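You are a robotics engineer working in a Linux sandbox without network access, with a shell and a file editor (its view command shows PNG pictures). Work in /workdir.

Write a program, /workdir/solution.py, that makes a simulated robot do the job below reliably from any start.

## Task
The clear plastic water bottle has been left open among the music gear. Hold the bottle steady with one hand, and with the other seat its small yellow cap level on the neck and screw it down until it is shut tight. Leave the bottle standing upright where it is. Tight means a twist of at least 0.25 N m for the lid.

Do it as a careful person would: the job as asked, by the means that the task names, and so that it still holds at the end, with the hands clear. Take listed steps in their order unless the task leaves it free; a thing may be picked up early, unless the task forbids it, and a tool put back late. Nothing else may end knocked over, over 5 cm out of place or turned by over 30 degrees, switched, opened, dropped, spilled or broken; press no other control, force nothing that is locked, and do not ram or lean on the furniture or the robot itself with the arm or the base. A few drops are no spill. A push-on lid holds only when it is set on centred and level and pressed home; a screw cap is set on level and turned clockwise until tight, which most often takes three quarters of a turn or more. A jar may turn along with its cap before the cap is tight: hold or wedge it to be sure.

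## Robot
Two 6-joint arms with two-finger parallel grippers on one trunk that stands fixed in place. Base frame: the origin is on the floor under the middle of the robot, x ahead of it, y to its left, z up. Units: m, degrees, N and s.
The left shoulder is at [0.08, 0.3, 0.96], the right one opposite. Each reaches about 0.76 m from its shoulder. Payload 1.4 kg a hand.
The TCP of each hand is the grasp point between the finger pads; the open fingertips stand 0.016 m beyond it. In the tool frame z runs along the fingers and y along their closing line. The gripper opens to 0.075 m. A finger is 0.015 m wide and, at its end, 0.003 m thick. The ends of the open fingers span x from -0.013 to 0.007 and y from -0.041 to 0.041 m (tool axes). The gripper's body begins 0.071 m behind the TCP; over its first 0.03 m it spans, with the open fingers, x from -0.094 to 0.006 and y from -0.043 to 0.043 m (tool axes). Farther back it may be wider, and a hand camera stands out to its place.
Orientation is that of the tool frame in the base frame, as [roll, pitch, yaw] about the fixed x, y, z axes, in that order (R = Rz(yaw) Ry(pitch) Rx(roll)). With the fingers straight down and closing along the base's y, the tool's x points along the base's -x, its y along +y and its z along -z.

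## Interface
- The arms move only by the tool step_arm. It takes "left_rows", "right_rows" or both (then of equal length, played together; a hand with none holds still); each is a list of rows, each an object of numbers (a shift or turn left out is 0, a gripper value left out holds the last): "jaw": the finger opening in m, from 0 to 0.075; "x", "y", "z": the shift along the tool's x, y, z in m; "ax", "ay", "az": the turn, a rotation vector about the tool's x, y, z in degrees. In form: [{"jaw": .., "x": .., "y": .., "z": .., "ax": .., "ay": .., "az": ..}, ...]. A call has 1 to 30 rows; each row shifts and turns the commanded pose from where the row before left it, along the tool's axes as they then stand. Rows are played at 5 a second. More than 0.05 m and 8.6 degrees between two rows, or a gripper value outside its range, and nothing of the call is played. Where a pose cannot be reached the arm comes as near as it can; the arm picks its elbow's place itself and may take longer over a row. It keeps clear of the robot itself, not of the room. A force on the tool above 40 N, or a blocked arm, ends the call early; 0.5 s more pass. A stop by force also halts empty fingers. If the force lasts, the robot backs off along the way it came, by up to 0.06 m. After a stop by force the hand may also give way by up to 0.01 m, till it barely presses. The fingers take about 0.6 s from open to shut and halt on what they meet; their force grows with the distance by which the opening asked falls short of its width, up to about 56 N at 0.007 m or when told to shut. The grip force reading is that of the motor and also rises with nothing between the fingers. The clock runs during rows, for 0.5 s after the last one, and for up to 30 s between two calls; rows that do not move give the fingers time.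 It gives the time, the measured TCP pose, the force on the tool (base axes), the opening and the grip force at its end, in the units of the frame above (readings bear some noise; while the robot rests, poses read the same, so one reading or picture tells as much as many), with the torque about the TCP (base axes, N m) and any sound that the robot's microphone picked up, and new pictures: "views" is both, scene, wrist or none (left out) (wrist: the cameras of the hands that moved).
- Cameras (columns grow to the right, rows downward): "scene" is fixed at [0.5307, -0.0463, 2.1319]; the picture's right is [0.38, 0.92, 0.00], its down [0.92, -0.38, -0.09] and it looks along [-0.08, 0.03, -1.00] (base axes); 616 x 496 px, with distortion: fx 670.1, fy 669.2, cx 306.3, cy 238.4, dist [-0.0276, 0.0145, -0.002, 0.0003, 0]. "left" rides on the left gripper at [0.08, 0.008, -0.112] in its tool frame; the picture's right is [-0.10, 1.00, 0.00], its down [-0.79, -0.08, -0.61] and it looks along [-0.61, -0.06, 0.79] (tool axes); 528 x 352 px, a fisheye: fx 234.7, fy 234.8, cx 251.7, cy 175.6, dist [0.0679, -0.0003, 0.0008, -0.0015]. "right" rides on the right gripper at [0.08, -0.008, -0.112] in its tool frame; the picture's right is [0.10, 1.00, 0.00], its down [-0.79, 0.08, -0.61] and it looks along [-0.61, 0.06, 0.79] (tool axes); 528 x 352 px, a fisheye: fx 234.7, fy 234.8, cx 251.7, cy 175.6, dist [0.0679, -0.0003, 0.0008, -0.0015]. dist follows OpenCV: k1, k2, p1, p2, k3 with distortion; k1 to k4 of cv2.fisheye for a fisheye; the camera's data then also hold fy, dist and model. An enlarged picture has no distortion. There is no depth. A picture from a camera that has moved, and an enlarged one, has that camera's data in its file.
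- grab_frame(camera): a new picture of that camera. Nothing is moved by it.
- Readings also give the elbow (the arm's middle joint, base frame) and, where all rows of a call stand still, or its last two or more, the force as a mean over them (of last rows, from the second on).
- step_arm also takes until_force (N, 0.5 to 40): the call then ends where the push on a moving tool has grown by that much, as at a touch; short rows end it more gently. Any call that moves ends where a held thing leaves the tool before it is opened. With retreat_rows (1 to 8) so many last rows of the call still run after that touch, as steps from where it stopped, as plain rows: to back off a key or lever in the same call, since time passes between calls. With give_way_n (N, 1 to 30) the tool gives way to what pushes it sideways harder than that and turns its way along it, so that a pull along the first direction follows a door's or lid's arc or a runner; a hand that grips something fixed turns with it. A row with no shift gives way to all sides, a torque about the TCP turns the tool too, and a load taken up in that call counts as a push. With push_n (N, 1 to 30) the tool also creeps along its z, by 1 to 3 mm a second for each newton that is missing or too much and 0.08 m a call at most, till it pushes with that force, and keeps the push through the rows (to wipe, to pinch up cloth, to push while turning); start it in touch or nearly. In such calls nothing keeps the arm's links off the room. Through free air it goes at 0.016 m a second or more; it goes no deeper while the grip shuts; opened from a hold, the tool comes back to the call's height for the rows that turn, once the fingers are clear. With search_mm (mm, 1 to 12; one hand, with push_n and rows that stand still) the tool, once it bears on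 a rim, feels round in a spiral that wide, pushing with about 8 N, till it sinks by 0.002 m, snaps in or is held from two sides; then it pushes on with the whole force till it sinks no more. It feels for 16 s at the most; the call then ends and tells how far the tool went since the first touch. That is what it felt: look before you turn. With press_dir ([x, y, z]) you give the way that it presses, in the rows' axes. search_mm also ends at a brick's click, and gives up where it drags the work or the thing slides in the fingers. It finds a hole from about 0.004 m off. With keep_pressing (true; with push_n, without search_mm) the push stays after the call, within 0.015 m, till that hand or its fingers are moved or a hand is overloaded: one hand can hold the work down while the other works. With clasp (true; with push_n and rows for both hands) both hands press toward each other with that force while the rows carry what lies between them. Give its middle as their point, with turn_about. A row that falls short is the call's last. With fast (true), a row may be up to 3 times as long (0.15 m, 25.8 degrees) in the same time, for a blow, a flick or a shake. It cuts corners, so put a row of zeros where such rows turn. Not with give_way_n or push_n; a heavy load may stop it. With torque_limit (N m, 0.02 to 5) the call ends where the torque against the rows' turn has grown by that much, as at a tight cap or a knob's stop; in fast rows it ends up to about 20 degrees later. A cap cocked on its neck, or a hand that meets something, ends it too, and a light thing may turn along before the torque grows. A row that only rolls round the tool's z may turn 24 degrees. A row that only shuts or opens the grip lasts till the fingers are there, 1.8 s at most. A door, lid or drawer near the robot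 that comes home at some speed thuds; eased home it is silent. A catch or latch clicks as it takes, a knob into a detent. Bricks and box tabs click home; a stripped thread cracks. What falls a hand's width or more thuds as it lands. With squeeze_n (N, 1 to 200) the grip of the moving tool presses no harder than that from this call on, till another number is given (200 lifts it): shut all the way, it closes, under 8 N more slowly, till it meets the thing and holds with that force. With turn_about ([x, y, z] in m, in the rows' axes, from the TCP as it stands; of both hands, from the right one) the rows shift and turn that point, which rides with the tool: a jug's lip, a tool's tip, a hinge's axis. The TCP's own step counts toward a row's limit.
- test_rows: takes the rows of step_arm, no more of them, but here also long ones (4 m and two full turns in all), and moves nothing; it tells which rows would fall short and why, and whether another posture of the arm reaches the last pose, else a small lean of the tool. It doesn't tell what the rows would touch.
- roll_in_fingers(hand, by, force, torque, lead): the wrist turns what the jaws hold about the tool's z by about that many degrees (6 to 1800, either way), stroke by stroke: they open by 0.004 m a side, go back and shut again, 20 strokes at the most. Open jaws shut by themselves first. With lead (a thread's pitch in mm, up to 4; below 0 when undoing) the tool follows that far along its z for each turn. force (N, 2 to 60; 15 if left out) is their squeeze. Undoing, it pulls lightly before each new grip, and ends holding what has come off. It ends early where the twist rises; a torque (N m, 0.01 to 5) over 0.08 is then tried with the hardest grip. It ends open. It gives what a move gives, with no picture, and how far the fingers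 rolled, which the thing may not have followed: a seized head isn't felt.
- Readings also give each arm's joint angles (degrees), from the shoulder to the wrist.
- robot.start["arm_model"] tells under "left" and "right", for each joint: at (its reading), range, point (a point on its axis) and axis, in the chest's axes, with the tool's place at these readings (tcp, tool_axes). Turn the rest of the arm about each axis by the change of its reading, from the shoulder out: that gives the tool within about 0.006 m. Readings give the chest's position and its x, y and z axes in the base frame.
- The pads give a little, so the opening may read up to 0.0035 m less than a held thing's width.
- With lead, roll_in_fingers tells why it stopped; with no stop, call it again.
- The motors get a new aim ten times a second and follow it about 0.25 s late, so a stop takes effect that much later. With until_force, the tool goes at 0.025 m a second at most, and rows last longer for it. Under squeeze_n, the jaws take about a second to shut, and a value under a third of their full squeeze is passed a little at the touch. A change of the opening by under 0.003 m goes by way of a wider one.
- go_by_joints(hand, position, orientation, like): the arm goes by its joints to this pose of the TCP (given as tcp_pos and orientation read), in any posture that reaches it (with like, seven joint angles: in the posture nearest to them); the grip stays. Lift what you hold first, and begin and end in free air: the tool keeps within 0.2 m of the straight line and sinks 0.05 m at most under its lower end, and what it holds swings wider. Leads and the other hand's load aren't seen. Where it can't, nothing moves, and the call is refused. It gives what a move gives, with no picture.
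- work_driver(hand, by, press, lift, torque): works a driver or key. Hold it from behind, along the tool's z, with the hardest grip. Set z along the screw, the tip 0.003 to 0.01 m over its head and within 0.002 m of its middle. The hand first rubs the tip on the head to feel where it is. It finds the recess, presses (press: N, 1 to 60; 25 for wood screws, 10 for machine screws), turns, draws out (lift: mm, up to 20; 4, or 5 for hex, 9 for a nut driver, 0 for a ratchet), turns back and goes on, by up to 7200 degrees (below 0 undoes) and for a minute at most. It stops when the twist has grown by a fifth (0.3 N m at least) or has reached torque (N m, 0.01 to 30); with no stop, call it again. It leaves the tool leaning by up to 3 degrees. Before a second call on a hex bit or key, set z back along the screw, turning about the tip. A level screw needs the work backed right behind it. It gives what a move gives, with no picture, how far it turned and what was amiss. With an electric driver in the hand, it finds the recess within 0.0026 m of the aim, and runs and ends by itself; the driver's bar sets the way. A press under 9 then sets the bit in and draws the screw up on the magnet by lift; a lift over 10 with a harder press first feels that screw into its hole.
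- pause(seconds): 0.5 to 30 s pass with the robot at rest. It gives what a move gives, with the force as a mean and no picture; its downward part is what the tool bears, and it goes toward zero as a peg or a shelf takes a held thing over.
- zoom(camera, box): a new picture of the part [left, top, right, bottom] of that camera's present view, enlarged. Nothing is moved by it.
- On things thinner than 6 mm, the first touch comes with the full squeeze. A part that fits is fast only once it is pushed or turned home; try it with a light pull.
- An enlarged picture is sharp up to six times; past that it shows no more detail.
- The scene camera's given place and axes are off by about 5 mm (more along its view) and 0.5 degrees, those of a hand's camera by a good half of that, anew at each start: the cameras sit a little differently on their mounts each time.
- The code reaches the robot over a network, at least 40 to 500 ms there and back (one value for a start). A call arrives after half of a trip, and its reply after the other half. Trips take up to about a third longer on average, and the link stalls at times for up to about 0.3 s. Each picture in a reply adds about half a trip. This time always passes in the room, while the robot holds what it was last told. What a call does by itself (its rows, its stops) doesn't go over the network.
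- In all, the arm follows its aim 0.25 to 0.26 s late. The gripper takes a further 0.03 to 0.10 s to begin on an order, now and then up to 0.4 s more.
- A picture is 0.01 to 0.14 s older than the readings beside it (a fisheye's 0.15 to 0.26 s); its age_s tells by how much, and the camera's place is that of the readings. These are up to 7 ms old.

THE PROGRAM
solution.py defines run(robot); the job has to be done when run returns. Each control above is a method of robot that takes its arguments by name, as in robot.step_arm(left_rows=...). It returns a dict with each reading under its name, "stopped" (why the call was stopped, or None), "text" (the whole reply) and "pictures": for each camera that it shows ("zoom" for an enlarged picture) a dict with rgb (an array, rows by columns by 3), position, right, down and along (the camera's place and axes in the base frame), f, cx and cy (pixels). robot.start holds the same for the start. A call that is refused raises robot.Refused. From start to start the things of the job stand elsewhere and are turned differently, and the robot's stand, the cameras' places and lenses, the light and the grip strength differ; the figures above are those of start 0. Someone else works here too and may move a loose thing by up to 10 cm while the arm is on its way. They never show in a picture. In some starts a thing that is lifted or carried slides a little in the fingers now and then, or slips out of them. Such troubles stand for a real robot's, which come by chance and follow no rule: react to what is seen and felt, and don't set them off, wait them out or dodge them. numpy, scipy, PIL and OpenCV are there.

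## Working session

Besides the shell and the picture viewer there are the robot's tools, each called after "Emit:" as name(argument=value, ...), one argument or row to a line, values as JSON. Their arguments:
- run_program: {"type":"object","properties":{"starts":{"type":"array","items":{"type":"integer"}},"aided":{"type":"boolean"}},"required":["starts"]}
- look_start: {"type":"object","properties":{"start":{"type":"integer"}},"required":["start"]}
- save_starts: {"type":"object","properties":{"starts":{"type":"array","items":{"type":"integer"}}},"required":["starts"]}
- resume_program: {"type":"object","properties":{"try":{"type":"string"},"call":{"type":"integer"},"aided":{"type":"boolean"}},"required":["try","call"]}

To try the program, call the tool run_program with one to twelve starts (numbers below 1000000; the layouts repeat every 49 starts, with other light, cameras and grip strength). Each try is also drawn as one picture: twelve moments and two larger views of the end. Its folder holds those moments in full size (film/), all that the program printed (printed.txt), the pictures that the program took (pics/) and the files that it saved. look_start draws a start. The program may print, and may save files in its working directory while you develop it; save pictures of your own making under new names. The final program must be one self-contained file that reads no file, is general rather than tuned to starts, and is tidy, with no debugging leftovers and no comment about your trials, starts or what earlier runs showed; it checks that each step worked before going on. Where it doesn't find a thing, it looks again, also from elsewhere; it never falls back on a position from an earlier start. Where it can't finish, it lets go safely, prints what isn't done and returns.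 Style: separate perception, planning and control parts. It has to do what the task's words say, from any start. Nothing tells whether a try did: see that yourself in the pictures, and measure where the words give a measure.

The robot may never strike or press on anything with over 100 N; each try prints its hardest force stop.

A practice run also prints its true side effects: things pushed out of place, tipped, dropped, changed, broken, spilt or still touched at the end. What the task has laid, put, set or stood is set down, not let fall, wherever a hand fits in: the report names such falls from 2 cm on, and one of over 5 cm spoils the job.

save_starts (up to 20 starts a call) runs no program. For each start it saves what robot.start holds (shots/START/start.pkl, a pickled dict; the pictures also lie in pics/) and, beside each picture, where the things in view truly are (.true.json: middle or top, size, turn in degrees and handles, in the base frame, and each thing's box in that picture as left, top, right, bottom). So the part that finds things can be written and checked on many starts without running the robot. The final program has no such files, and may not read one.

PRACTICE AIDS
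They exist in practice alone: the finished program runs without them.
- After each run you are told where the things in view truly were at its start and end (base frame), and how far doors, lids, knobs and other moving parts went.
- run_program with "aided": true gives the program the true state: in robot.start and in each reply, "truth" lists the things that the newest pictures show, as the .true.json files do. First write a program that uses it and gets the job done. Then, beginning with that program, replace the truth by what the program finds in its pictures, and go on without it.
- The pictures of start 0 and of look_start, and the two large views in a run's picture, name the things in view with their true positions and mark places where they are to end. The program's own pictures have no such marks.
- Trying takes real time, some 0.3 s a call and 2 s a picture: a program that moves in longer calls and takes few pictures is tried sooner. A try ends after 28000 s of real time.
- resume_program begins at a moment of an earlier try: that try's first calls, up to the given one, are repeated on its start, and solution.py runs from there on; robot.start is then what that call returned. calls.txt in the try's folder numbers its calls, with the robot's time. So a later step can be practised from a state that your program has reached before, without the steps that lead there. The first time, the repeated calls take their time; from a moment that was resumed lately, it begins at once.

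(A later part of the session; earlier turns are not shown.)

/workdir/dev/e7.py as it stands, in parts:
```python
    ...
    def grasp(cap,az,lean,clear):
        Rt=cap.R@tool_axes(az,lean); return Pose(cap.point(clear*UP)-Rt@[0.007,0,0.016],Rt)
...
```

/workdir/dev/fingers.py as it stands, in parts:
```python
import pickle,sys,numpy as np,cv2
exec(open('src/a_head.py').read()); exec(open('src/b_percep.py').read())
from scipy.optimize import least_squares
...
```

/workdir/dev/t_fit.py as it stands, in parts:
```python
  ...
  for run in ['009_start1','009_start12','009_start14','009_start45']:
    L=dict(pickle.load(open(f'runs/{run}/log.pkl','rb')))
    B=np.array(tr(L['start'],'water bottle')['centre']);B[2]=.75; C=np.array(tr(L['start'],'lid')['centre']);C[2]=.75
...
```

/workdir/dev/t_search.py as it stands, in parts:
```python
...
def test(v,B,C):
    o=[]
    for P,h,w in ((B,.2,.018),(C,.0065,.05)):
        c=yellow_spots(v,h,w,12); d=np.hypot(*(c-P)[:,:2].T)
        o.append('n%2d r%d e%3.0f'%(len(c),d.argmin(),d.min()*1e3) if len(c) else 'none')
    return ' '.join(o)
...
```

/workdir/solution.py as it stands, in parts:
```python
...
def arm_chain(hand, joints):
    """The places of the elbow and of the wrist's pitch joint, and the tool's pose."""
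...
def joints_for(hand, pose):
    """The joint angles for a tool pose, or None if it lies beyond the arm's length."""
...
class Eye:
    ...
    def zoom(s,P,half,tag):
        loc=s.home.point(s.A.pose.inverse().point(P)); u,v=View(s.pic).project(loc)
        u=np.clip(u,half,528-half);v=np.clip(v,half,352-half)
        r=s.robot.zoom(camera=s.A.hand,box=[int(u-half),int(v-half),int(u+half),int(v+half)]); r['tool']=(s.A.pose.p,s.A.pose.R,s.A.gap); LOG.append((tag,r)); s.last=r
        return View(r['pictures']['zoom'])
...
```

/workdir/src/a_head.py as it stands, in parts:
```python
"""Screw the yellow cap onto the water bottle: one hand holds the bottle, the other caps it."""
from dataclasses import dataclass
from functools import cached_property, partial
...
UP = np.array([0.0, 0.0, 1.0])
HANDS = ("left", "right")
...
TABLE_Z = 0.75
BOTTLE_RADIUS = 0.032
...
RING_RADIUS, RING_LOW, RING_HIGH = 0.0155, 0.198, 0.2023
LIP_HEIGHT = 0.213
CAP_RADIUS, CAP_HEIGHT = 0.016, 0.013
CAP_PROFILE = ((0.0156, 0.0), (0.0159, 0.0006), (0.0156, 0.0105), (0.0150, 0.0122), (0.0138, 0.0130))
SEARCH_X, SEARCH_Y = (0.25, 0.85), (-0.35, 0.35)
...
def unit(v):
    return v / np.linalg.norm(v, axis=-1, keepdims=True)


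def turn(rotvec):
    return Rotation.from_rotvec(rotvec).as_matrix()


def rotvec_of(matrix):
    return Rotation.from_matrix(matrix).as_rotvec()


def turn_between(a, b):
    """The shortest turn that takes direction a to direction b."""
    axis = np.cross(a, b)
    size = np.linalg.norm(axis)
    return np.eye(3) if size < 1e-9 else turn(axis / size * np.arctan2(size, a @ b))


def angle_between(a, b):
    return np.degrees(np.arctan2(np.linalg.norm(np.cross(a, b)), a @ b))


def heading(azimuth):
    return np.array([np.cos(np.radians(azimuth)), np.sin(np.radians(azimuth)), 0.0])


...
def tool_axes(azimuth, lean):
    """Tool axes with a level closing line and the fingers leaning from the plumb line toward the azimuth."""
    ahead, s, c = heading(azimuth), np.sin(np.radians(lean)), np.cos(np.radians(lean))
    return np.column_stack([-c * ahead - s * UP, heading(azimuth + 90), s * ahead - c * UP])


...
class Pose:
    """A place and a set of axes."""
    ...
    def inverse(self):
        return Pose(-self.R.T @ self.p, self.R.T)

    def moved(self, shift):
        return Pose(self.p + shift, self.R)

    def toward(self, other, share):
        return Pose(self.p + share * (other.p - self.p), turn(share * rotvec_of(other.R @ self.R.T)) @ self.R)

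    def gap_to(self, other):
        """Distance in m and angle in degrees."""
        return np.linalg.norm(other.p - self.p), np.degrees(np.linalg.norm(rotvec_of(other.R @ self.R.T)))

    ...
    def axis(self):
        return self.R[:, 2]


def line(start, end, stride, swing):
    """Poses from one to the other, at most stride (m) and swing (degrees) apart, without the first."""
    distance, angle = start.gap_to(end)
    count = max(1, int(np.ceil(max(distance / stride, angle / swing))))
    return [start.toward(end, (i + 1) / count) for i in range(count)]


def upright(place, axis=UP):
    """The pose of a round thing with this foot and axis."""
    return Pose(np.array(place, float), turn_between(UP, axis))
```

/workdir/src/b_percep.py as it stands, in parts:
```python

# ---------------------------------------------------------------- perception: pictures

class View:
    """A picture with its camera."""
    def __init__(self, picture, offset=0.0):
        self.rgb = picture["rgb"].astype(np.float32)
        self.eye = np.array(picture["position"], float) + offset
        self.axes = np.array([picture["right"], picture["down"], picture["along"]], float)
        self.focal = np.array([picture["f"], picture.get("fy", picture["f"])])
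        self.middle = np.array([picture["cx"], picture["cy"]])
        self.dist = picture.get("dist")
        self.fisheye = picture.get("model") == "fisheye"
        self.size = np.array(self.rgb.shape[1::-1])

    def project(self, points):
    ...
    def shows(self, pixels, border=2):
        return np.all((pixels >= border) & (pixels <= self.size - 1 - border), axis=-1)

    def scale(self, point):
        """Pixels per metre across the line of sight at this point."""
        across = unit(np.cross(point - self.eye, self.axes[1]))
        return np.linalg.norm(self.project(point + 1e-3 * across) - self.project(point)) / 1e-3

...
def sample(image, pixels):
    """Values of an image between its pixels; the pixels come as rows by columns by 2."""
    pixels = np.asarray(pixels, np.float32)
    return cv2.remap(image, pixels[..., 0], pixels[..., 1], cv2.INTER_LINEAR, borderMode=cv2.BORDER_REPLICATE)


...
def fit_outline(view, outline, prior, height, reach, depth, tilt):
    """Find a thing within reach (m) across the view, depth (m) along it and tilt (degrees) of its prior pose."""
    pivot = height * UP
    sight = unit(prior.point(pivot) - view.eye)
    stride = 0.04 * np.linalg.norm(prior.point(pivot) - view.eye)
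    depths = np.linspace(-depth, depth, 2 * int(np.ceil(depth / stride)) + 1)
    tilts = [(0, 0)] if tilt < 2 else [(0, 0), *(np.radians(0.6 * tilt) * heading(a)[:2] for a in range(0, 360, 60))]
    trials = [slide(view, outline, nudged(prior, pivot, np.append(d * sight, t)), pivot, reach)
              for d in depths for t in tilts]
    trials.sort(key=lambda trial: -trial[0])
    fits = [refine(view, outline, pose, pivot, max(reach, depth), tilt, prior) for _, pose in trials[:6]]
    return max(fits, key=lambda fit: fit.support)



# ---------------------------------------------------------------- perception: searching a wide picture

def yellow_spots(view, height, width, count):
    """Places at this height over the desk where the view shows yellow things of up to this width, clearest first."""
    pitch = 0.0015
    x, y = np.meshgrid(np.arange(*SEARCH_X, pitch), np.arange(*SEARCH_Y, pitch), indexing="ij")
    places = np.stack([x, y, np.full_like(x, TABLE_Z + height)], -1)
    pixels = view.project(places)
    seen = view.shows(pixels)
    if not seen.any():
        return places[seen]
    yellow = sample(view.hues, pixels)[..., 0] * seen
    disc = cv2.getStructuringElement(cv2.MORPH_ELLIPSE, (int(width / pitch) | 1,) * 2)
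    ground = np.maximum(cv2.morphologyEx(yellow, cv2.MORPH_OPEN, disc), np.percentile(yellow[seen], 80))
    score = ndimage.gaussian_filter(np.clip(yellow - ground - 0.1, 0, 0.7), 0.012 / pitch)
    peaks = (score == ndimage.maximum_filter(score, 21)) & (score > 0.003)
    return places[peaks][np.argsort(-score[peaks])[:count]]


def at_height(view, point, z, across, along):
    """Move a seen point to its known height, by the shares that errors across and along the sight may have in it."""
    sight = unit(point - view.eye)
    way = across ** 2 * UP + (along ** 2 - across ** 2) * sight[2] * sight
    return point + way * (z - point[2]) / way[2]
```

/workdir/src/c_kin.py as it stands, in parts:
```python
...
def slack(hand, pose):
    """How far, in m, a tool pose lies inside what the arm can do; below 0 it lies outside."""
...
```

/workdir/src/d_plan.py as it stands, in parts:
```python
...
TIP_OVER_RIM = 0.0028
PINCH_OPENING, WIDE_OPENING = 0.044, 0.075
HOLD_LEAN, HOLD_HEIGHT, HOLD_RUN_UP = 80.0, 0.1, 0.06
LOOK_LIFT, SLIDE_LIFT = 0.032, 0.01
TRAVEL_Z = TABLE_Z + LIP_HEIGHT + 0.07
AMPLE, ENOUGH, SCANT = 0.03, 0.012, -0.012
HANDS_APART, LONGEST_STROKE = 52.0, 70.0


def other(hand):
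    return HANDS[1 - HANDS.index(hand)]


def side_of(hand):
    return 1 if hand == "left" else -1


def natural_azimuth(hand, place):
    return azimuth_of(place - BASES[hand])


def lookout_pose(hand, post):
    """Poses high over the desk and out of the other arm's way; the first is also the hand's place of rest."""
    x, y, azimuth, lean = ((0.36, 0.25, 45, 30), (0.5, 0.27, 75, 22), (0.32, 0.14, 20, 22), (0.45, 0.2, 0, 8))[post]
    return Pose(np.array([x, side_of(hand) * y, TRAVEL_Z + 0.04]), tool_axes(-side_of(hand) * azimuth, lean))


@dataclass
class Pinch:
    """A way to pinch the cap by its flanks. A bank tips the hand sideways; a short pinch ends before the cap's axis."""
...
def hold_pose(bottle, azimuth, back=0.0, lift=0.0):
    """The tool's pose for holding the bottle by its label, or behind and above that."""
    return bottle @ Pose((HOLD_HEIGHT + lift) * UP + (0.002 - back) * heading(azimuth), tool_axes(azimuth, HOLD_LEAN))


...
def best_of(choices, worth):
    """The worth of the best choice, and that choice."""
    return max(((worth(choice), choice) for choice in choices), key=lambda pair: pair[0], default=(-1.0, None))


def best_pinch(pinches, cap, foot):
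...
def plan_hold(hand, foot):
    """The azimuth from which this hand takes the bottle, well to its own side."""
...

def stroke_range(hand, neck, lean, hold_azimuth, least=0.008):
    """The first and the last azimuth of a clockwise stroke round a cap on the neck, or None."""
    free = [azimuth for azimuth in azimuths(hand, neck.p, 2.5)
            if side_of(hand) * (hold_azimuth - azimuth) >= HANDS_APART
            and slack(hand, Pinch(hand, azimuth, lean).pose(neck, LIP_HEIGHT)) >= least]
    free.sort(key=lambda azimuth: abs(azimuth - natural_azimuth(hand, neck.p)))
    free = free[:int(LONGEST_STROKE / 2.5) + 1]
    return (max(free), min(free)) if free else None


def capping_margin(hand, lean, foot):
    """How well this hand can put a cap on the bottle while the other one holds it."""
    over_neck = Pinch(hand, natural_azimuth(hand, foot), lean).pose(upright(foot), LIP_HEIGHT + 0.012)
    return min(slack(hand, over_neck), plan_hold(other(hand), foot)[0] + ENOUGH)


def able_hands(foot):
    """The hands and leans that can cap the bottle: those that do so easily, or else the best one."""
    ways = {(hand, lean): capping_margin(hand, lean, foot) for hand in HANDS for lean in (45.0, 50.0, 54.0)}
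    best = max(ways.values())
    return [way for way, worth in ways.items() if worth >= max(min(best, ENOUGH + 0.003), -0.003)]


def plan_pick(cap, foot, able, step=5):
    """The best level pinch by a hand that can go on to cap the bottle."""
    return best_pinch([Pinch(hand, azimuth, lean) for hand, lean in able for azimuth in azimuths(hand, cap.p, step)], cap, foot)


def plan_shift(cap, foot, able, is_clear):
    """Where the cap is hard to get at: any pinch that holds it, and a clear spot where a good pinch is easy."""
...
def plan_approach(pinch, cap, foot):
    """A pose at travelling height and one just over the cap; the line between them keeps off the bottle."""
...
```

View /workdir/dev/t.png

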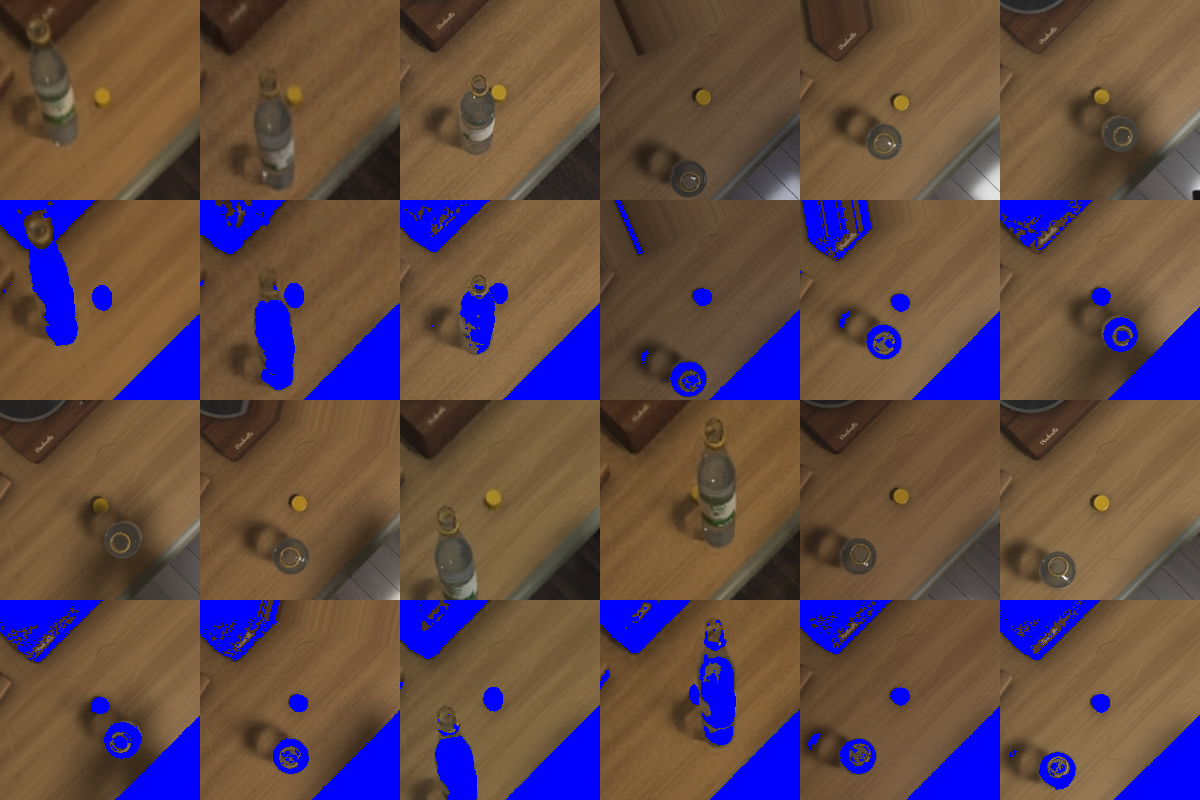

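```bash
cd /workdir && python3 - <<'EOF'
import re
p='src/a_head.py'; s=open(p).read()
s=s.replace("from dataclasses import dataclass","from dataclasses import dataclass, replace")
s=s.replace("LIP_HEIGHT = 0.213\n","LIP_HEIGHT, RIM_SEATED, RIM_TIGHT = 0.213, 0.2066, 0.2035\n")
s=s.replace('''    def toward(self, other, share):''','''    def spun(self, about, degrees):
        """This pose turned round the axis of another."""
        return about @ Pose(np.zeros(3), turn(np.radians(degrees) * UP)) @ about.inverse() @ self

    def toward(self, other, share):''')
open(p,'w').write(s)

p='src/b_percep.py'; s=open(p).read()
s=s.replace("    return max(fits, key=lambda fit: fit.support)\n\n\n\n","    return max(fits, key=lambda fit: fit.support)\n\n\n")
s=s.replace('''# ---------------------------------------------------------------- perception: searching a wide picture

def yellow_spots(view, height, width, count):
    """Places at this height over the desk where the view shows yellow things of up to this width, clearest first."""''','''# ---------------------------------------------------------------- perception: searching a wide picture

@dataclass(frozen=True)
class Mark:
    """A yellow thing to search for: its outline, the height of its middle over the desk, its greatest width."""
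    outline: object
    height: float
    width: float


RING, CAP = Mark(ring_outline, 0.2, 0.018), Mark(cap_outline, 0.0065, 0.05)


def yellow_spots(view, mark, count):
    """Places at the mark's height where the view shows something like it, clearest first."""''')
s=s.replace("np.full_like(x, TABLE_Z + height)","np.full_like(x, TABLE_Z + mark.height)").replace("(int(width / pitch) | 1,)","(int(mark.width / pitch) | 1,)")
s+='''

def bare_desk(view, cap, foot):
    """A test whether the view shows bare desk along a way, judged by the desk's colour round the cap."""
    def discs(places, radii):
        return np.vstack([places + r * heading(azimuth) for r in radii for azimuth in range(0, 360, 30)])

    def colours(points):
        heights = np.linspace(0.0, LIP_HEIGHT, 9)[:, None, None]
        sights = points + (view.eye - points) * heights / (view.eye[2] - TABLE_Z)
        in_sight = np.linalg.norm((sights - foot)[..., :2], axis=-1).min(axis=0) > BOTTLE_RADIUS + 0.012
        pixels = view.project(points[in_sight & (np.linalg.norm(points - cap, axis=1) > 2 * CAP_RADIUS)])
        return sample(view.hues, pixels[None])[0] if len(pixels) > 20 and view.shows(pixels).mean() > 0.7 else None

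    def is_clear(way):
        seen = colours(np.vstack([discs(way, (0.012,)), discs(way[-1:], (0.024, 0.036))]))
        return desk is not None and seen is not None and np.any(np.abs(seen - desk) > [0.13, 0.12, 0.8], axis=1).mean() < 0.05

    around = colours(discs(cap[None], (0.04, 0.055, 0.07)))
    desk = None if around is None else np.median(around, axis=0)
    return is_clear
'''
open(p,'w').write(s)

p='src/d_plan.py'; s=open(p).read()
s=s.replace("((0.36, 0.25, 45, 30), (0.5, 0.27, 75, 22), (0.32, 0.14, 20, 22), (0.45, 0.2, 0, 8))[post]","LOOKOUTS[post]")
s=s.replace("HANDS_APART, LONGEST_STROKE = 52.0, 70.0\n","HANDS_APART, LONGEST_STROKE = 52.0, 70.0\n# Posts for the left hand, as x, y, inward azimuth and lean; the right hand's are their mirror images.\nLOOKOUTS = ((0.36, 0.25, 45, 30), (0.47, 0.28, 65, 45), (0.32, 0.14, 20, 22), (0.5, 0.2, 20, 32))\n")
s=s.replace("PINCH_OPENING, WIDE_OPENING = 0.044, 0.075","PINCH_OPENING, LOOSE_OPENING, WIDE_OPENING = 0.044, 0.055, 0.075")
s=s.replace('''@dataclass
class Pinch:''','''def within_reach(hand, pose):
    """The pose, drawn toward the shoulder as far as is needed."""
    inward = -heading(natural_azimuth(hand, pose.p))
    poses = [pose.moved(back * inward) for back in np.arange(0.0, 0.15, 0.01)]
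    return next((pose for pose in poses if slack(hand, pose) >= ENOUGH), pose)


def waiting_pose(hand, foot, lean):
    """Beside the bottle and over it, out of the way of the hand that comes to hold it."""
    azimuth = natural_azimuth(hand, foot)
    place = foot + 0.09 * heading(azimuth + 90 * side_of(hand))
    return within_reach(hand, Pose(np.append(place[:2], TRAVEL_Z), tool_axes(azimuth, lean)))


@dataclass
class Pinch:''')
s=s.replace('''def capping_margin(''','''def plan_stroke(hand, neck, hold_azimuth, leans):
    """The pinch with which the longest stroke begins, and that stroke's angle."""
    for least in (0.008, 0.003, -0.002):
        ranges = {lean: stroke_range(hand, neck, lean, hold_azimuth, least) for lean in leans}
        angle, lean = best_of([lean for lean in leans if ranges[lean]], lambda lean: ranges[lean][0] - ranges[lean][1])
        if angle >= 30:
            break
    return (Pinch(hand, ranges[lean][0], lean), angle) if angle > 0 else (None, 0.0)


def capping_margin(''')
s=s.replace("def stroke_range(hand, neck, lean, hold_azimuth, least=0.008):","def stroke_range(hand, neck, lean, hold_azimuth, least):")
open(p,'w').write(s)
EOF
cat > src/e_ctrl.py <<'EOF'


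# ---------------------------------------------------------------- control: one arm

JOINT_PLAY = np.array([0.17, 0.7, 0.3, 0.15, 0.15, 0.2])


class Trouble(Exception):
    """A step did not work."""


class Arm:
    """One arm: its readings, the pose that it was last told, its moves, and the way by which it came in."""

    def __init__(self, robot, hand):
        self.robot, self.hand = robot, hand
        self.read(robot.start)
        self.aim = self.pose
        self.way_in = []

    def read(self, reply):
        R = Rotation.from_euler("xyz", reply[self.hand + "_orientation"], degrees=True).as_matrix()
        self.pose = Pose(np.array(reply[self.hand + "_tcp_pos"], float), R)
        self.gap = reply[self.hand + "_finger_gap"]
        self.torque = np.array(reply[self.hand + "_torque"], float)
        self.reply = reply  #D

    def play(self, poses, jaw=None, **options):
        """Play one row for each pose."""
        for first in range(0, len(poses), 30):
            rows, last = [], self.aim
            for pose in poses[first:first + 30]:
                step = last.inverse() @ pose
                values = [*step.p, *np.degrees(rotvec_of(step.R))]
                rows.append(dict(zip(("x", "y", "z", "ax", "ay", "az"), map(float, values))))
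                last = pose
            if jaw is not None:
                rows[0]["jaw"] = float(jaw)
            try:
                reply = self.robot.step_arm(**{self.hand + "_rows": rows}, **options)
            except self.robot.Refused as refusal:
                raise Trouble(f"a move was refused: {refusal}") from refusal
            self.read(reply)
            self.aim = self.pose if reply["stopped"] else last
            if reply["stopped"]:
                raise Trouble(reply["stopped"])

    def trace(self, path, jaw=None, press=0.0):
        """Lead the reading along a path: each joint is told to run ahead by the play that its friction gives it."""
        before, told = joints_for(self.hand, self.pose), joints_for(self.hand, self.aim)
        lead = np.zeros(6) if before is None or told is None else np.clip(told - before, -JOINT_PLAY, JOINT_PLAY)
        aims = [self.aim]
        for pose in path:
            joints = joints_for(self.hand, pose)
            if joints is not None and before is not None:
                lead = np.clip(lead + 3.0 * (joints - before), -0.85 * JOINT_PLAY, 0.85 * JOINT_PLAY)
                pose = arm_chain(self.hand, joints + lead)[2]
            aims += line(aims[-1], pose.moved(-press * UP), 0.045, 8.0)
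            before = joints
        self.play(aims[1:] + aims[-1:], jaw)

    def move(self, target, stride=0.03, jaw=None, press=0.0):
        self.trace(line(self.pose, target, stride, 7.0), jaw, press)

    def enter(self, target, stride=0.03, jaw=None):
        """Move, and note where from."""
        self.way_in.append(self.pose)
        self.move(target, stride, jaw)

    def leave(self):
        """Go back by the noted poses."""
        while self.way_in:
            self.move(self.way_in[-1], 0.012 if self.pose.gap_to(self.way_in[-1])[0] < 0.07 else 0.025)
            self.way_in.pop()

    def grip(self, jaw, squeeze=None):
        self.play([self.aim], jaw, **({} if squeeze is None else {"squeeze_n": squeeze}))

    def settle(self, target, across, height):
        """Creep until the reading lies on the target, within these distances and a degree."""
        wanted = joints_for(self.hand, target)
        for _ in range(8):
            miss = target.p - self.pose.p
            if np.hypot(*miss[:2]) < across and abs(miss[2]) < height and self.pose.gap_to(target)[1] < 1.0:
                return
            now, told = joints_for(self.hand, self.pose), joints_for(self.hand, self.aim)
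            if wanted is None or now is None or told is None:
                return
            error = wanted - now
            way = np.sign(error)
            play = np.maximum(0.8 * JOINT_PLAY - way * (told - now), 0) * (np.abs(error) > 0.25 * JOINT_PLAY)
            aim = arm_chain(self.hand, now + np.clip(told - now + 0.7 * error + way * play, -2.5 * JOINT_PLAY, 2.5 * JOINT_PLAY))[2]
            self.play(line(self.aim, aim, 0.01, 5.0) + [aim])


# ---------------------------------------------------------------- control: the cameras

FAR_SUPPORT, NEAR_SUPPORT = 0.62, 0.5


class Camera:
    """The fixed camera, or the one that rides on an arm."""

    def __init__(self, robot, name, arm=None):
        self.robot, self.name, self.arm = robot, name, arm
        self.first_view = View(robot.start["pictures"][name])
        self.first_pose = arm.pose if arm else None
        self.mount_error, self.mount_support = np.zeros(3), 0.0

    def offset(self):
        return -self.arm.pose.R @ self.mount_error if self.arm else 0.0

    def wide(self):
        return View(self.robot.grab_frame(camera=self.name)["pictures"][self.name], self.offset())

    def close_up(self, point, radius):
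        """An enlarged picture of a ball round the point, or None if that is out of view."""
        view = self.first_view
        if self.arm:
            point = self.first_pose.point(self.arm.pose.inverse().point(point) + self.mount_error)
        pixel = view.project(point)
        if (point - view.eye) @ view.axes[2] < 0.03 or not view.shows(pixel, 0):
            return None
        half = np.clip(radius * view.scale(point), view.size[0] / 12, view.size[1] / 2 - 1)
        pixel = np.clip(pixel, half, view.size - 1 - half)
        box = [int(round(value)) for value in (*(pixel - half), *(pixel + half))]
        return View(self.robot.zoom(camera=self.name, box=box)["pictures"]["zoom"], self.offset())

    def calibrate(self):
        """Learn from the fingers how far the camera sits off its stated place."""
        tool = self.arm.pose
        fit = fit_outline(self.close_up(tool.p, 0.055), partial(finger_outline, gap=self.arm.gap), tool, 0.0, 0.012, 0.01, 0.3)
        if fit.support > self.mount_support:
            self.mount_error, self.mount_support = self.mount_error + tool.inverse().point(fit.pose.p), fit.support

    def measure(self, outline, prior, height, radius, reach, tilt):
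        """The pose of a thing near the hand, or None."""
        view = self.close_up(prior.point(height * UP), radius + reach)
        return None if view is None else found(view, outline, prior, height, reach, tilt)

    def sight(self, mark, foot):
        """From afar: the foot of the thing with this mark if it stands at about this place, else None."""
        middle = foot + mark.height * UP
        view = self.close_up(middle, 0.05)
        if view is None:
            return None
        depth, errors = (0.1 * np.linalg.norm(middle - view.eye), (0.05, 0.025)) if self.arm else (0.04, (0.009, 0.03))
        fit = fit_outline(view, mark.outline, upright(foot), mark.height, 0.012, depth, 4.0)
        say('sight', self.name, 'ring' if mark is RING else 'cap', fit.support, foot, fit.pose.p)  #D
        if fit.support < FAR_SUPPORT:
            return None
        return at_height(view, fit.pose.point(mark.height * UP), middle[2], *errors) - mark.height * UP

    def search(self, mark, not_at=None):
        """From afar: the foot of the thing with this mark anywhere on the desk, but not in line with a given point."""
        view = self.wide() if self.arm else self.close_up(np.array([np.mean(SEARCH_X), 0.0, TABLE_Z + 0.15]), 0.25) or self.wide()
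        for spot in yellow_spots(view, mark, 4):
            if not_at is None or np.linalg.norm(np.cross(unit(spot - view.eye), not_at - view.eye)) > 0.012:
                foot = self.sight(mark, spot - mark.height * UP)
                if foot is not None:
                    return foot
        return None
EOF
python3 - <<'EOF'
p='/workdir/src/b_percep.py'; s=open(p).read()
s=s.replace('''    return max(fits, key=lambda fit: fit.support)
''','''    return max(fits, key=lambda fit: fit.support)


def found(view, outline, prior, height, reach, tilt):
    """The pose of a thing near the camera if the picture shows it clearly enough, else None."""
    fit = fit_outline(view, outline, prior, height, reach, 0.75 * reach, tilt)
    say('fit', outline.__name__, fit.support, fit.pose.p, fit.pose.p - prior.p, np.radians(fit.pose.axis[:2] * 3.283))  #D
    return upright(fit.pose.p, fit.pose.axis) if fit.support >= NEAR_SUPPORT else None
''')
s=s.replace('''@dataclass
class Fit:''','''# The least share of an outline that must lie on clear edges, for a thing far from the camera and for one near it.
FAR_SUPPORT, NEAR_SUPPORT = 0.62, 0.5


@dataclass
class Fit:''')
open(p,'w').write(s)
p='/workdir/src/e_ctrl.py'; s=open(p).read()
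s=s.replace("FAR_SUPPORT, NEAR_SUPPORT = 0.62, 0.5\n\n\n","")
open(p,'w').write(s)
EOF
cat > src/f_job.py <<'EOF'


# ---------------------------------------------------------------- the job

PINCH_SQUEEZE, TWIST_SQUEEZE, HOLD_SQUEEZE = 25, 35, 30
CAP_GAPS, BOTTLE_GAPS = (0.027, 0.034), (0.054, 0.066)
# The twist is read with the wrist's friction in it, about 0.12 N m.
FIRM_TWIST, HARD_TWIST = 0.45, 0.65
ATTEMPTS, SEATINGS, STROKES, TURN_STEP = 6, 4, 16, 8.0


def grips(arm, gaps):
    return gaps[0] < arm.gap < gaps[1]


class Job:
    """The steps of the job. Each hand works in the frame of its own readings, on what its own camera shows."""

    def __init__(self, robot):
        self.arms = {hand: Arm(robot, hand) for hand in HANDS}
        self.cameras = {hand: Camera(robot, hand, self.arms[hand]) for hand in HANDS}
        self.scene = Camera(robot, "scene")
        self.foot = self.cap_place = None     # where the bottle and the cap stand on the desk
        self.sightings = {}                   # where each camera saw the bottle from afar
        self.pinch = self.grasp = None        # how the cap was taken, and its pose in that hand
        self.origin = None                    # the cap's pose before that, as the hand saw it
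        self.neck = self.hold_azimuth = None  # the bottle as the capping hand sees it, and whence it is held
        self.cap_on = self.tight = False

    @property
    def capper(self):
        return self.arms[self.pinch.hand]

    @property
    def holder(self):
        return self.arms[other(self.pinch.hand)]

    def work(self):
        if not self.cap_on:
            self.fetch_cap()
        self.hold_bottle()
        self.cap_bottle()

    # ------------------------------------------------------------ looking round

    def get_ready(self):
        for hand, arm in self.arms.items():
            arm.move(arm.pose.moved(0.1 * UP), 0.04)
            for azimuth in (0, -30, 30):
                arm.move(Pose(np.array([0.38, side_of(hand) * 0.27, 1.1]), tool_axes(azimuth, 62)), 0.04, LOOSE_OPENING)
                self.cameras[hand].calibrate()
                if self.cameras[hand].mount_support > 0.85:
                    break
            say('calibrated', hand, self.cameras[hand].mount_support, self.cameras[hand].mount_error)  #D
            arm.move(lookout_pose(hand, 0), 0.04)

    def survey(self, mark, hands, not_at=None):
        """The foot of a thing, found by the fixed camera or else by these hands from one post after the other."""
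        foot = self.scene.search(mark, not_at)
        for post in range(len(LOOKOUTS)):
            for hand in hands:
                if foot is None:
                    self.arms[hand].enter(lookout_pose(hand, post), 0.04)
                    foot = self.cameras[hand].search(mark, not_at)
                    self.arms[hand].leave()
        if foot is None:
            raise Trouble(f"the {'cap' if mark is CAP else 'bottle'} is not to be seen")
        say('survey', 'cap' if mark is CAP else 'bottle', foot)  #D
        return foot

    def find_bottle(self, hands, cap_middle):
        self.foot = self.survey(RING, hands, cap_middle)
        cameras = [self.scene, *(self.cameras[hand] for hand in hands)]
        self.sightings = {camera: camera.sight(RING, self.foot) if camera is self.scene else camera.search(RING, cap_middle)
                          for camera in cameras}

    def check_bottle(self, busy_hand):
        """Make sure that a camera which has not moved still shows the bottle at its place."""
        watchers = {camera: foot for camera, foot in self.sightings.items() if foot is not None and camera.name != busy_hand}
        for camera, before in watchers.items():
            now = camera.sight(RING, before)
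            if now is not None and np.linalg.norm(now - before) < 0.015:
                return
        for camera, before in watchers.items():
            now = camera.search(RING, self.cap_place + CAP.height * UP)
            if now is not None and np.linalg.norm(now - before) > 0.015:
                raise Trouble("the bottle has been moved")

    # ------------------------------------------------------------ the cap on the desk

    def fetch_cap(self):
        """Take the cap with a hand that can put it on; first shift it if it lies where that hand cannot get at it."""
        for _ in range(3):
            self.cap_place = self.survey(CAP, HANDS)
            self.find_bottle(HANDS, self.cap_place + CAP.height * UP)
            cap, able = upright(self.cap_place), able_hands(self.foot)
            worth, pinch = plan_pick(cap, self.foot, able)
            say('plan', worth, pinch)  #D
            if worth < ENOUGH:
                tests = [bare_desk(camera.wide(), cap.p, self.foot) for camera in (self.scene, *self.cameras.values())]
                first_pinch, spot = plan_shift(cap, self.foot, able, lambda way: any(test(way) for test in tests))
                say('shift', first_pinch, spot)  #D
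                if first_pinch is not None:
                    self.take_cap(first_pinch)
                    self.put_cap_down(spot)
                    self.capper.move(lookout_pose(first_pinch.hand, 0), 0.04)
                    continue
            if worth < SCANT:
                break
            self.take_cap(pinch)
            self.capper.leave()
            self.capper.enter(waiting_pose(pinch.hand, self.foot, pinch.lean))
            return
        raise Trouble("no hand can get at the cap")

    def take_cap(self, pinch):
        arm, camera = self.arms[pinch.hand], self.cameras[pinch.hand]
        high, low = plan_approach(pinch, upright(self.cap_place), self.foot)
        arm.move(high, 0.04, PINCH_OPENING)
        self.check_bottle(pinch.hand)
        arm.enter(low, 0.025)
        rep(arm, 'low')  #D
        self.check_bottle(pinch.hand)
        cap = camera.measure(cap_outline, upright(self.cap_place + 0.006 * UP), CAP.height, 0.025, 0.028, 6.0)
        if cap is None:
            raise Trouble("the cap is no longer where it was seen")
        foot = self.foot + cap.p - self.cap_place
        _, self.pinch = best_pinch([replace(pinch, azimuth=pinch.azimuth + more) for more in range(-6, 7, 3)], cap, foot)
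        arm.enter(self.pinch.pose(cap, 0.026), 0.01)
        self.origin = camera.measure(cap_outline, cap, CAP.height, 0.022, 0.007, 4.0)
        if self.origin is None:
            raise Trouble("the cap is no longer where it was seen")
        target = self.pinch.pose(self.origin)
        arm.enter(self.pinch.pose(self.origin, 0.008), 0.006)
        arm.move(target, 0.003)
        arm.settle(target, 0.0015, 0.0012)
        rep(arm, 'at cap', target)  #D
        arm.grip(0.0, PINCH_SQUEEZE)
        rep(arm, 'pinched')  #D
        if not grips(arm, CAP_GAPS):
            raise Trouble("the fingers missed the cap")
        self.grasp = arm.pose.inverse() @ self.origin

    def put_cap_down(self, spot):
        """Carry the cap low over the desk to a spot and set it down there."""
        arm, shift = self.capper, spot - self.cap_place
        target = self.origin.moved(shift) @ self.grasp.inverse()
        arm.move(arm.pose.moved((target.p[2] + SLIDE_LIFT - arm.pose.p[2]) * UP), 0.004)
        arm.move(target.moved(SLIDE_LIFT * UP), 0.012)
        arm.way_in = [*plan_approach(self.pinch, upright(spot), self.foot), target.moved(LOOK_LIFT * UP)]
        arm.move(target, 0.003, press=0.006)
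        rep(arm, 'set down', target)  #D
        arm.move(arm.pose)
        arm.grip(PINCH_OPENING)
        self.grasp, self.cap_place = None, spot
        arm.leave()

    # ------------------------------------------------------------ the bottle

    def hold_bottle(self):
        for _ in range(3):
            try:
                return self.take_bottle()
            except Trouble as trouble:
                print(f"Looking for the bottle again: {trouble}.")
                self.release_bottle()
                self.find_bottle([self.holder.hand], None if self.cap_on else self.capper.pose.point(self.grasp.point(CAP.height * UP)))
                if capping_margin(self.pinch.hand, self.pinch.lean, self.foot) < 0:
                    break
                self.capper.move(waiting_pose(self.pinch.hand, self.foot, self.pinch.lean))
        raise Trouble("the bottle could not be taken hold of")

    def take_bottle(self):
        arm, camera = self.holder, self.cameras[self.holder.hand]
        _, azimuth = plan_hold(arm.hand, self.foot)
        bottle = upright(self.foot)
        arm.move(within_reach(arm.hand, hold_pose(bottle, azimuth, 0.075, 0.17)), 0.04, WIDE_OPENING)
        bottle = camera.measure(ring_outline, bottle, RING.height, 0.02, 0.035, 5.0)
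        if bottle is None:
            raise Trouble("the bottle is no longer where it was seen")
        bottle = upright(bottle.point(RING.height * UP) - RING.height * UP)
        for back, reach in ((HOLD_RUN_UP, 0.02), (0.045, 0.008)):
            arm.enter(hold_pose(bottle, azimuth, back), 0.025 if back == HOLD_RUN_UP else 0.008)
            rep(arm, 'run-up', hold_pose(bottle, azimuth, back))  #D
            bottle = camera.measure(bottle_outline, bottle, 0.125, 0.085, reach, 6.0)
            if bottle is None:
                raise Trouble("the bottle is no longer where it was seen")
        target = hold_pose(bottle, azimuth)
        arm.move(hold_pose(bottle, azimuth, 0.035), 0.008)
        arm.settle(hold_pose(bottle, azimuth, 0.035), 0.002, 0.004)
        arm.way_in[-1] = hold_pose(bottle, azimuth, HOLD_RUN_UP)
        arm.move(target, 0.008)
        arm.settle(target, 0.0015, 0.004)
        rep(arm, 'at bottle', target)  #D
        arm.grip(0.0, HOLD_SQUEEZE)
        rep(arm, 'holding')  #D
        if not grips(arm, BOTTLE_GAPS):
            raise Trouble("the fingers missed the bottle")
        self.hold_azimuth = azimuth

    def release_bottle(self):
        if self.holder.gap < WIDE_OPENING - 0.003:
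            self.holder.grip(WIDE_OPENING)
        self.holder.leave()
        self.holder.move(lookout_pose(self.holder.hand, 0), 0.04)

    # ------------------------------------------------------------ the cap on the bottle

    def cap_bottle(self):
        self.come_over_neck()
        for _ in range(SEATINGS):
            if self.seat_cap() and self.screw_cap():
                return
            self.lift_cap_off()
        raise Trouble("the cap does not take the thread")

    def look_at_neck(self, cap, reach=0.006):
        """Measure the neck and the cap anew; return the cap's pose in the bottle's frame."""
        camera = self.cameras[self.pinch.hand]
        for widen in (1.0, 2.5):
            ends = np.array([self.neck.point(RING.height * UP), cap.point(CAP.height * UP)])
            view = camera.close_up(ends.mean(axis=0), 0.02 + widen * reach + np.linalg.norm(ends[1] - ends[0]) / 2)
            neck = view and found(view, ring_outline, self.neck, RING.height, min(widen * reach, 0.035), 3.0 * widen)
            seen = view and found(view, held_cap_outline, cap, CAP.height, 0.005 * widen, 5.0 * widen)
            if neck and seen:
                self.neck = neck
                if self.grasp is not None:
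                    self.grasp = self.capper.pose.inverse() @ seen
                say('neck', (neck.inverse() @ seen).p, np.radians((neck.inverse() @ seen).axis[:2] * 3.283), 'in hand', self.capper.pose.inverse().point(seen.p), true=True)  #D
                return neck.inverse() @ seen
        raise Trouble(f"the {'cap' if neck else 'neck'} is not where it should be")

    def look_at_held_cap(self, reach=0.006):
        return self.look_at_neck(self.capper.pose @ self.grasp, reach)

    def over_neck(self, height):
        """The tool's pose that has the held cap on the bottle's axis, with its rim at this height."""
        R = turn_between(self.capper.pose.R @ self.grasp.axis, self.neck.axis) @ self.capper.pose.R
        return Pose(self.neck.point(height * UP) - R @ self.grasp.p, R)

    def come_over_neck(self):
        arm = self.capper
        self.neck = upright(self.foot + self.origin.p - self.cap_place, self.origin.axis)
        self.neck = self.neck.moved((self.neck.p + RING.height * UP) - self.neck.point(RING.height * UP))
        pinch, self.stroke = plan_stroke(arm.hand, self.neck, self.hold_azimuth, [self.pinch.lean])
        say('first stroke', pinch, self.stroke)  #D
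        if pinch is None:
            raise Trouble("the neck is out of reach")
        self.pinch = pinch
        target = within_reach(arm.hand, pinch.pose(self.neck, LIP_HEIGHT + 0.035).moved(-0.01 * heading(pinch.azimuth)))
        arm.enter(within_reach(arm.hand, target.moved(0.02 * UP)))
        arm.enter(target, 0.01)
        self.look_at_held_cap(0.022)

    def seat_cap(self):
        """Line the cap up over the neck, lower it, and tell whether it has sunk onto the thread."""
        arm = self.capper
        for height in (0.014, 0.005, 0.004, 0.004, 0.004):
            target = self.over_neck(LIP_HEIGHT + height)
            arm.move(target, 0.005)
            arm.settle(target, 0.0007, 0.002)
            rep(arm, 'line up', target)  #D
            cap = self.look_at_held_cap()
            if height < 0.01 and np.hypot(*cap.p[:2]) < 0.0011 and angle_between(cap.axis, UP) < 1.5:
                break
        self.cap_on = True
        arm.move(self.over_neck(RIM_SEATED), 0.0025, press=0.005)
        rep(arm, 'seated')  #D
        cap = self.look_at_held_cap()
        return cap.p[2] < RIM_SEATED + 0.002 and angle_between(cap.axis, UP) < 3.5

    def twist(self):
        """Turn the cap clockwise through one stroke; return the angle and the twists that were read on the way."""
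        arm, start, twists = self.capper, self.capper.pose, []
        angles = np.linspace(0.0, self.stroke, int(np.ceil(self.stroke / TURN_STEP)) + 1)
        for before, angle in zip(angles, angles[1:]):
            arm.trace([start.spun(self.neck, -part) for part in np.linspace(before, angle, 3)[1:]], press=0.005)
            twists.append(arm.torque @ self.neck.axis)
            turned(self, angle)  #D
            if twists[-1] > HARD_TWIST or sum(twist > FIRM_TWIST for twist in twists) >= 3:
                break
        return angle, twists

    def pinch_again(self, cap):
        """Swing the open hand back round the cap on the neck, and pinch it for the next stroke."""
        arm = self.capper
        pinch, self.stroke = plan_stroke(arm.hand, self.neck, self.hold_azimuth, (54.0, 50.0, 58.0))
        if pinch is None:
            raise Trouble("the neck is out of reach")
        self.pinch = pinch
        arm.move(pinch.pose(self.neck, cap.p[2] + 0.003), 0.004)
        cap = self.look_at_neck(self.neck @ cap)
        target = pinch.pose(self.neck, cap.p[2])
        arm.move(target, 0.002)
        arm.settle(target, 0.001, 0.001)
        rep(arm, 'regrip', target)  #D
        arm.grip(0.0, TWIST_SQUEEZE)
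        if not grips(arm, CAP_GAPS):
            raise Trouble("the fingers missed the cap")
        self.grasp = arm.pose.inverse() @ self.neck @ cap

    def open_pinch(self):
        """Let go of the cap on the neck; return its pose in the bottle's frame."""
        arm = self.capper
        cap = arm.pose @ self.grasp
        arm.move(arm.pose)
        arm.grip(LOOSE_OPENING)
        self.grasp = None
        return self.look_at_neck(cap)

    def screw_cap(self):
        """Turn stroke by stroke until the cap resists; tell whether it then sits level and all the way down."""
        self.turned = 0.0
        for _ in range(STROKES):
            angle, twists = self.twist()
            self.turned += angle
            cap = self.open_pinch()
            resists = max(twists) > HARD_TWIST or sum(twist > FIRM_TWIST for twist in twists) >= 3
            down = cap.p[2] < RIM_TIGHT + 0.0012 and angle_between(cap.axis, UP) < 3.0
            self.tight = resists and down
            if self.tight:
                return True
            self.pinch_again(cap)
            if resists or (self.turned > 500 and not down):
                break
        return False

    def lift_cap_off(self):
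        raise Trouble("lift off not written")

    # ------------------------------------------------------------ ending

    def let_go(self):
        """Leave the cap on the neck or on the desk and the bottle standing, and take the hands away."""
        if self.pinch is not None:
            arm = self.capper
            if self.grasp is not None and grips(arm, CAP_GAPS) and not self.cap_on:
                arm.leave()
                self.release_bottle()
                for pose in plan_approach(self.pinch, upright(self.cap_place), self.foot):
                    arm.move(pose, 0.025)
                self.put_cap_down(self.cap_place)
            self.grasp = None
            if arm.gap < PINCH_OPENING - 0.003:
                arm.grip(PINCH_OPENING)
            if self.cap_on:
                arm.move(arm.pose.moved(0.025 * UP), 0.008)
            arm.leave()
            self.release_bottle()
        for hand, arm in self.arms.items():
            arm.leave()
            arm.move(lookout_pose(hand, 0), 0.04)


def run(robot):
    job = Job(robot)
    job.get_ready()
    for _ in range(ATTEMPTS):
        try:
            job.work()
        except Trouble as trouble:
            print(f"Setback: {trouble}.")
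            if STOP_AT_TROUBLE: return  #D
        job.let_go()
        if job.tight:
            print("The cap is screwed on tight and the bottle stands free.")
            return
    print("Not done: the cap is not screwed on tight.")
EOF
cat > dev/dbg.py <<'EOF'


import pickle,sys
np.set_printoptions(precision=1,suppress=True,linewidth=200)
LOG=[]; LINES=[]; NOW={'truth':{}, 'clock':0,'n':0,'said':''}; STOP_AT_TROUBLE=False
def fmt(a,n=1): return '['+' '.join('%.*f'%(n,x) for x in np.ravel(a))+']'
def out(s): LINES.append('%3d %5.1f %s'%(NOW['n'],NOW['clock'],s))
def tr():
    return ' | '+' '.join('%s%s y%.0f t%d'%(k[0],fmt(np.array(t['centre'])*1e3,0),t['yaw'],t['tilt']) for k,t in NOW['truth'].items())
def say(*a,true=False):
    out(' '.join(fmt(x*1e3) if isinstance(x,np.ndarray) else '%.3f'%x if isinstance(x,float) else 'Pinch(%s az%.0f l%.0f b%.0f)'%(x.hand,x.azimuth,x.lean,x.bank) if isinstance(x,Pinch) else str(x) for x in a)+(tr() if true else ''))
def rep(A,tag,T=None):
    j=joints_for(A.hand,A.pose)
    out('%-9s %s p%s e%s %s F%s T%s g%.1f el%.0f'%(tag,A.hand[0],fmt(A.pose.p*1e3),fmt((A.pose.p-A.aim.p)*1e3),'miss%s %.1f'%(fmt((A.pose.p-T.p)*1e3),A.pose.gap_to(T)[1]) if T else '',fmt(A.reply[A.hand+'_contact_force'],0),fmt(A.torque,2),A.gap*1e3,-1 if j is None else j[2]))
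def turned(job,angle):
    A=job.capper; r=A.reply; h=job.holder.hand
    out('  turn %.0f T%s F%s g%.1f H%s'%(angle,fmt(A.torque,2),fmt(r[A.hand+'_contact_force'],0),A.gap*1e3,fmt(r[h+'_torque'],2)))
class Spy:
    def __init__(s,r): s._r=r; s.start=r.start; s.Refused=r.Refused; s.note(r.start,'start')
    def note(s,r,name):
        NOW['clock']=r.get('clock',NOW['clock'])
        for t in r.get('truth',[]):
            if t['name'] in('lid','water bottle'):
                old=NOW['truth'].get(t['name'])
                if old and np.linalg.norm(np.subtract(old['centre'],t['centre']))>.012 and t['centre'][2]<.87: out('TRUTH %s %s -> %s tilt %s'%(t['name'],old['centre'],t['centre'],t['tilt']))
                NOW['truth'][t['name']]=t
        if r.get('pictures'):
            LOG.append((str(NOW['n']),{'pictures':{k:{**p,'rgb':cv2.imencode('.png',np.ascontiguousarray(p['rgb']))[1]} for k,p in r['pictures'].items()},'truth':r.get('truth')}))
        if r.get('stopped'): out('STOPPED '+r['stopped'][:200])
        for l in r.get('text','').split('\n'):
            if any(w in l.lower() for w in('sound','thud','crack','click','short','near as')): out('TEXT '+l[:200])
    def __getattr__(s,name):
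        def call(**k):
            r=getattr(s._r,name)(**k); NOW['n']+=1; s.note(r,name); return r
        return call
_run=run; _print=print
def print(*a): out('PRINT '+' '.join(map(str,a))); _print(*a)
def run(robot):
    try: _run(Spy(robot))
    finally:
        open('trace.txt','w').write('\n'.join(LINES)+'\n'); pickle.dump(LOG,open('log.pkl','wb')); _print('calls',NOW['n'],'clock',NOW['clock'])
EOF
cat > dev/build.sh <<'EOF'
#!/bin/bash
# build.sh [extra.py]: debug build;  build.sh final: clean build
cd /workdir
if [ "$1" = final ]; then cat src/[a-f]*.py | grep -v '#D$' > solution.py
else cat src/[a-f]*.py dev/dbg.py ${1:+dev/$1} > solution.py; fi
python3 -m py_compile solution.py && wc -l solution.py
EOF
cat > dev/show.py <<'EOF'
import sys,pickle,numpy as np,cv2,glob
# usage: show.py out ncols scale run:call,call ...
out=sys.argv[1]; n=int(sys.argv[2]); sc=float(sys.argv[3]); ims=[]; cache={}
for a in sys.argv[4:]:
    run,tags=a.split(':')
    if run not in cache: cache[run]=pickle.load(open(f'runs/{run}/log.pkl','rb'))
    for tag in tags.split(','):
      for t,r in cache[run]:
        if t==tag:
            for k,p in r['pictures'].items():
                im=cv2.imdecode(p['rgb'],1)[...,::-1]; f=sc*500/max(im.shape); im=cv2.resize(im,None,fx=f,fy=f,interpolation=cv2.INTER_AREA)
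                if p['position'][2]<1.4 and p['down'][2]>0: im=im[::-1,::-1]
                im=np.ascontiguousarray(im); cv2.putText(im,run[4:]+' '+tag,(5,18),0,0.5,(0,255,0),1); ims.append(im)
H=max(i.shape[0] for i in ims);W=max(i.shape[1] for i in ims)
ims=[cv2.copyMakeBorder(i,0,H-i.shape[0],0,W-i.shape[1],0) for i in ims]
while len(ims)%n: ims.append(np.zeros_like(ims[0]))
cv2.imwrite(out,np.vstack([np.hstack(ims[i:i+n]) for i in range(0,len(ims),n)]))
EOF
echo "STOP_AT_TROUBLE=True" > dev/stop.py; dev/build.sh stop.py
```

```text
1254 solution.py
```

Emit:
run_program(
  starts=[1],
  aided=true,
)

```text
start 1: the program ran to its end; ended at 185 s after 154 calls; force stops 0; side effects: none; picture: runs/017_start1/film.png
truly, at the start (base frame, m): water bottle middle [0.486, 0.093, 0.856], turned 111.0 degrees; tape play key middle [0.501, 0.354, 0.793], slid to -0.0 (shut 0.0, open 0.002); tape rewind key middle [0.524, 0.332, 0.793], slid to -0.0 (shut 0.0, open 0.002); tape stop key middle [0.547, 0.309, 0.793], slid to -0.0 (shut 0.0, open 0.002); tape recorder lid middle [0.57, 0.401, 0.807], turned to -0.0 degrees (shut 0.0, open 100.0); cassette middle [0.389, 0.474, 0.756], turned -37.0 degrees; tape recorder middle [0.587, 0.417, 0.778], turned -45.0 degrees; cassette middle [0.456, 0.541, 0.756], turned -46.0 degrees; velvet record brush middle [0.665, 0.198, 0.763], turned -35.0 degrees; sponge middle [0.265, 0.576, 0.766]; marker pen middle [0.696, 0.336, 0.759], turned 40.0 degrees; cassette middle [0.523, 0.608, 0.756], turned -55.0 degrees; rechargeable battery middle [0.304, 0.645, 0.757], turned -5.0 degrees; top desk drawers desk drawer middle [0.46, 0.22, 0.504], slid to 0.0 (shut 0.0, open 0.385); lid middle [0.651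, -0.014, 0.756], turned -45.0 degrees; rechargeable battery middle [0.324, 0.691, 0.757], turned -35.0 degrees
truly, at the end (base frame, m): water bottle middle [0.487, 0.091, 0.856], turned 108.0 degrees; lid middle [0.487, 0.091, 0.96], turned 94.0 degrees; tape record key middle [0.479, 0.377, 0.793], slid to -0.0 (shut 0.0, open 0.002); tape play key middle [0.501, 0.354, 0.793], slid to -0.0 (shut 0.0, open 0.002); tape rewind key middle [0.524, 0.332, 0.793], slid to -0.0 (shut 0.0, open 0.002); tape stop key middle [0.547, 0.309, 0.793], slid to -0.0 (shut 0.0, open 0.002); tape recorder lid middle [0.57, 0.401, 0.807], turned to -0.0 degrees (shut 0.0, open 100.0); cassette middle [0.389, 0.474, 0.756], turned -37.0 degrees; tape recorder middle [0.587, 0.417, 0.778], turned -45.0 degrees; velvet record brush middle [0.665, 0.198, 0.763], turned -35.0 degrees; cassette middle [0.456, 0.541, 0.756], turned -46.0 degrees
truly, parts that move: tape play key slides from 0 (shut) to 2 (open) mm: -0 at the start, -0 to -0 on the way, -0 at the end; tape rewind key slides from 0 (shut) to 2 (open) mm: -0 at the start, -0 to -0 on the way, -0 at the end; tape stop key slides from 0 (shut) to 2 (open) mm: -0 at the start, -0 to -0 on the way, -0 at the end; tape recorder lid turns from 0 (shut) to 100 (open) degrees: -0 at the start, -0 to -0 on the way, -0 at the end; top desk drawers desk drawer slides from 0 (shut) to 385 (open) mm: 0 at the start, 0 to 0 on the way, 0 at the end; tape record key slides from 0 (shut) to 2 (open) mm: -0 at the start, -0 to -0 on the way, -0 at the end; platter turns from 0 (shut) to 360 (open) degrees: -0 at the start, -0 to -0 on the way, -0 at the end; tonearm turns from 14 (shut) to -2 (open) degrees: 13.9 at the start, 13.9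 to 13.9 on the way, 13.9 at the end
The cap is screwed on tight and the bottle stands free.
calls 154 clock 185.3
```

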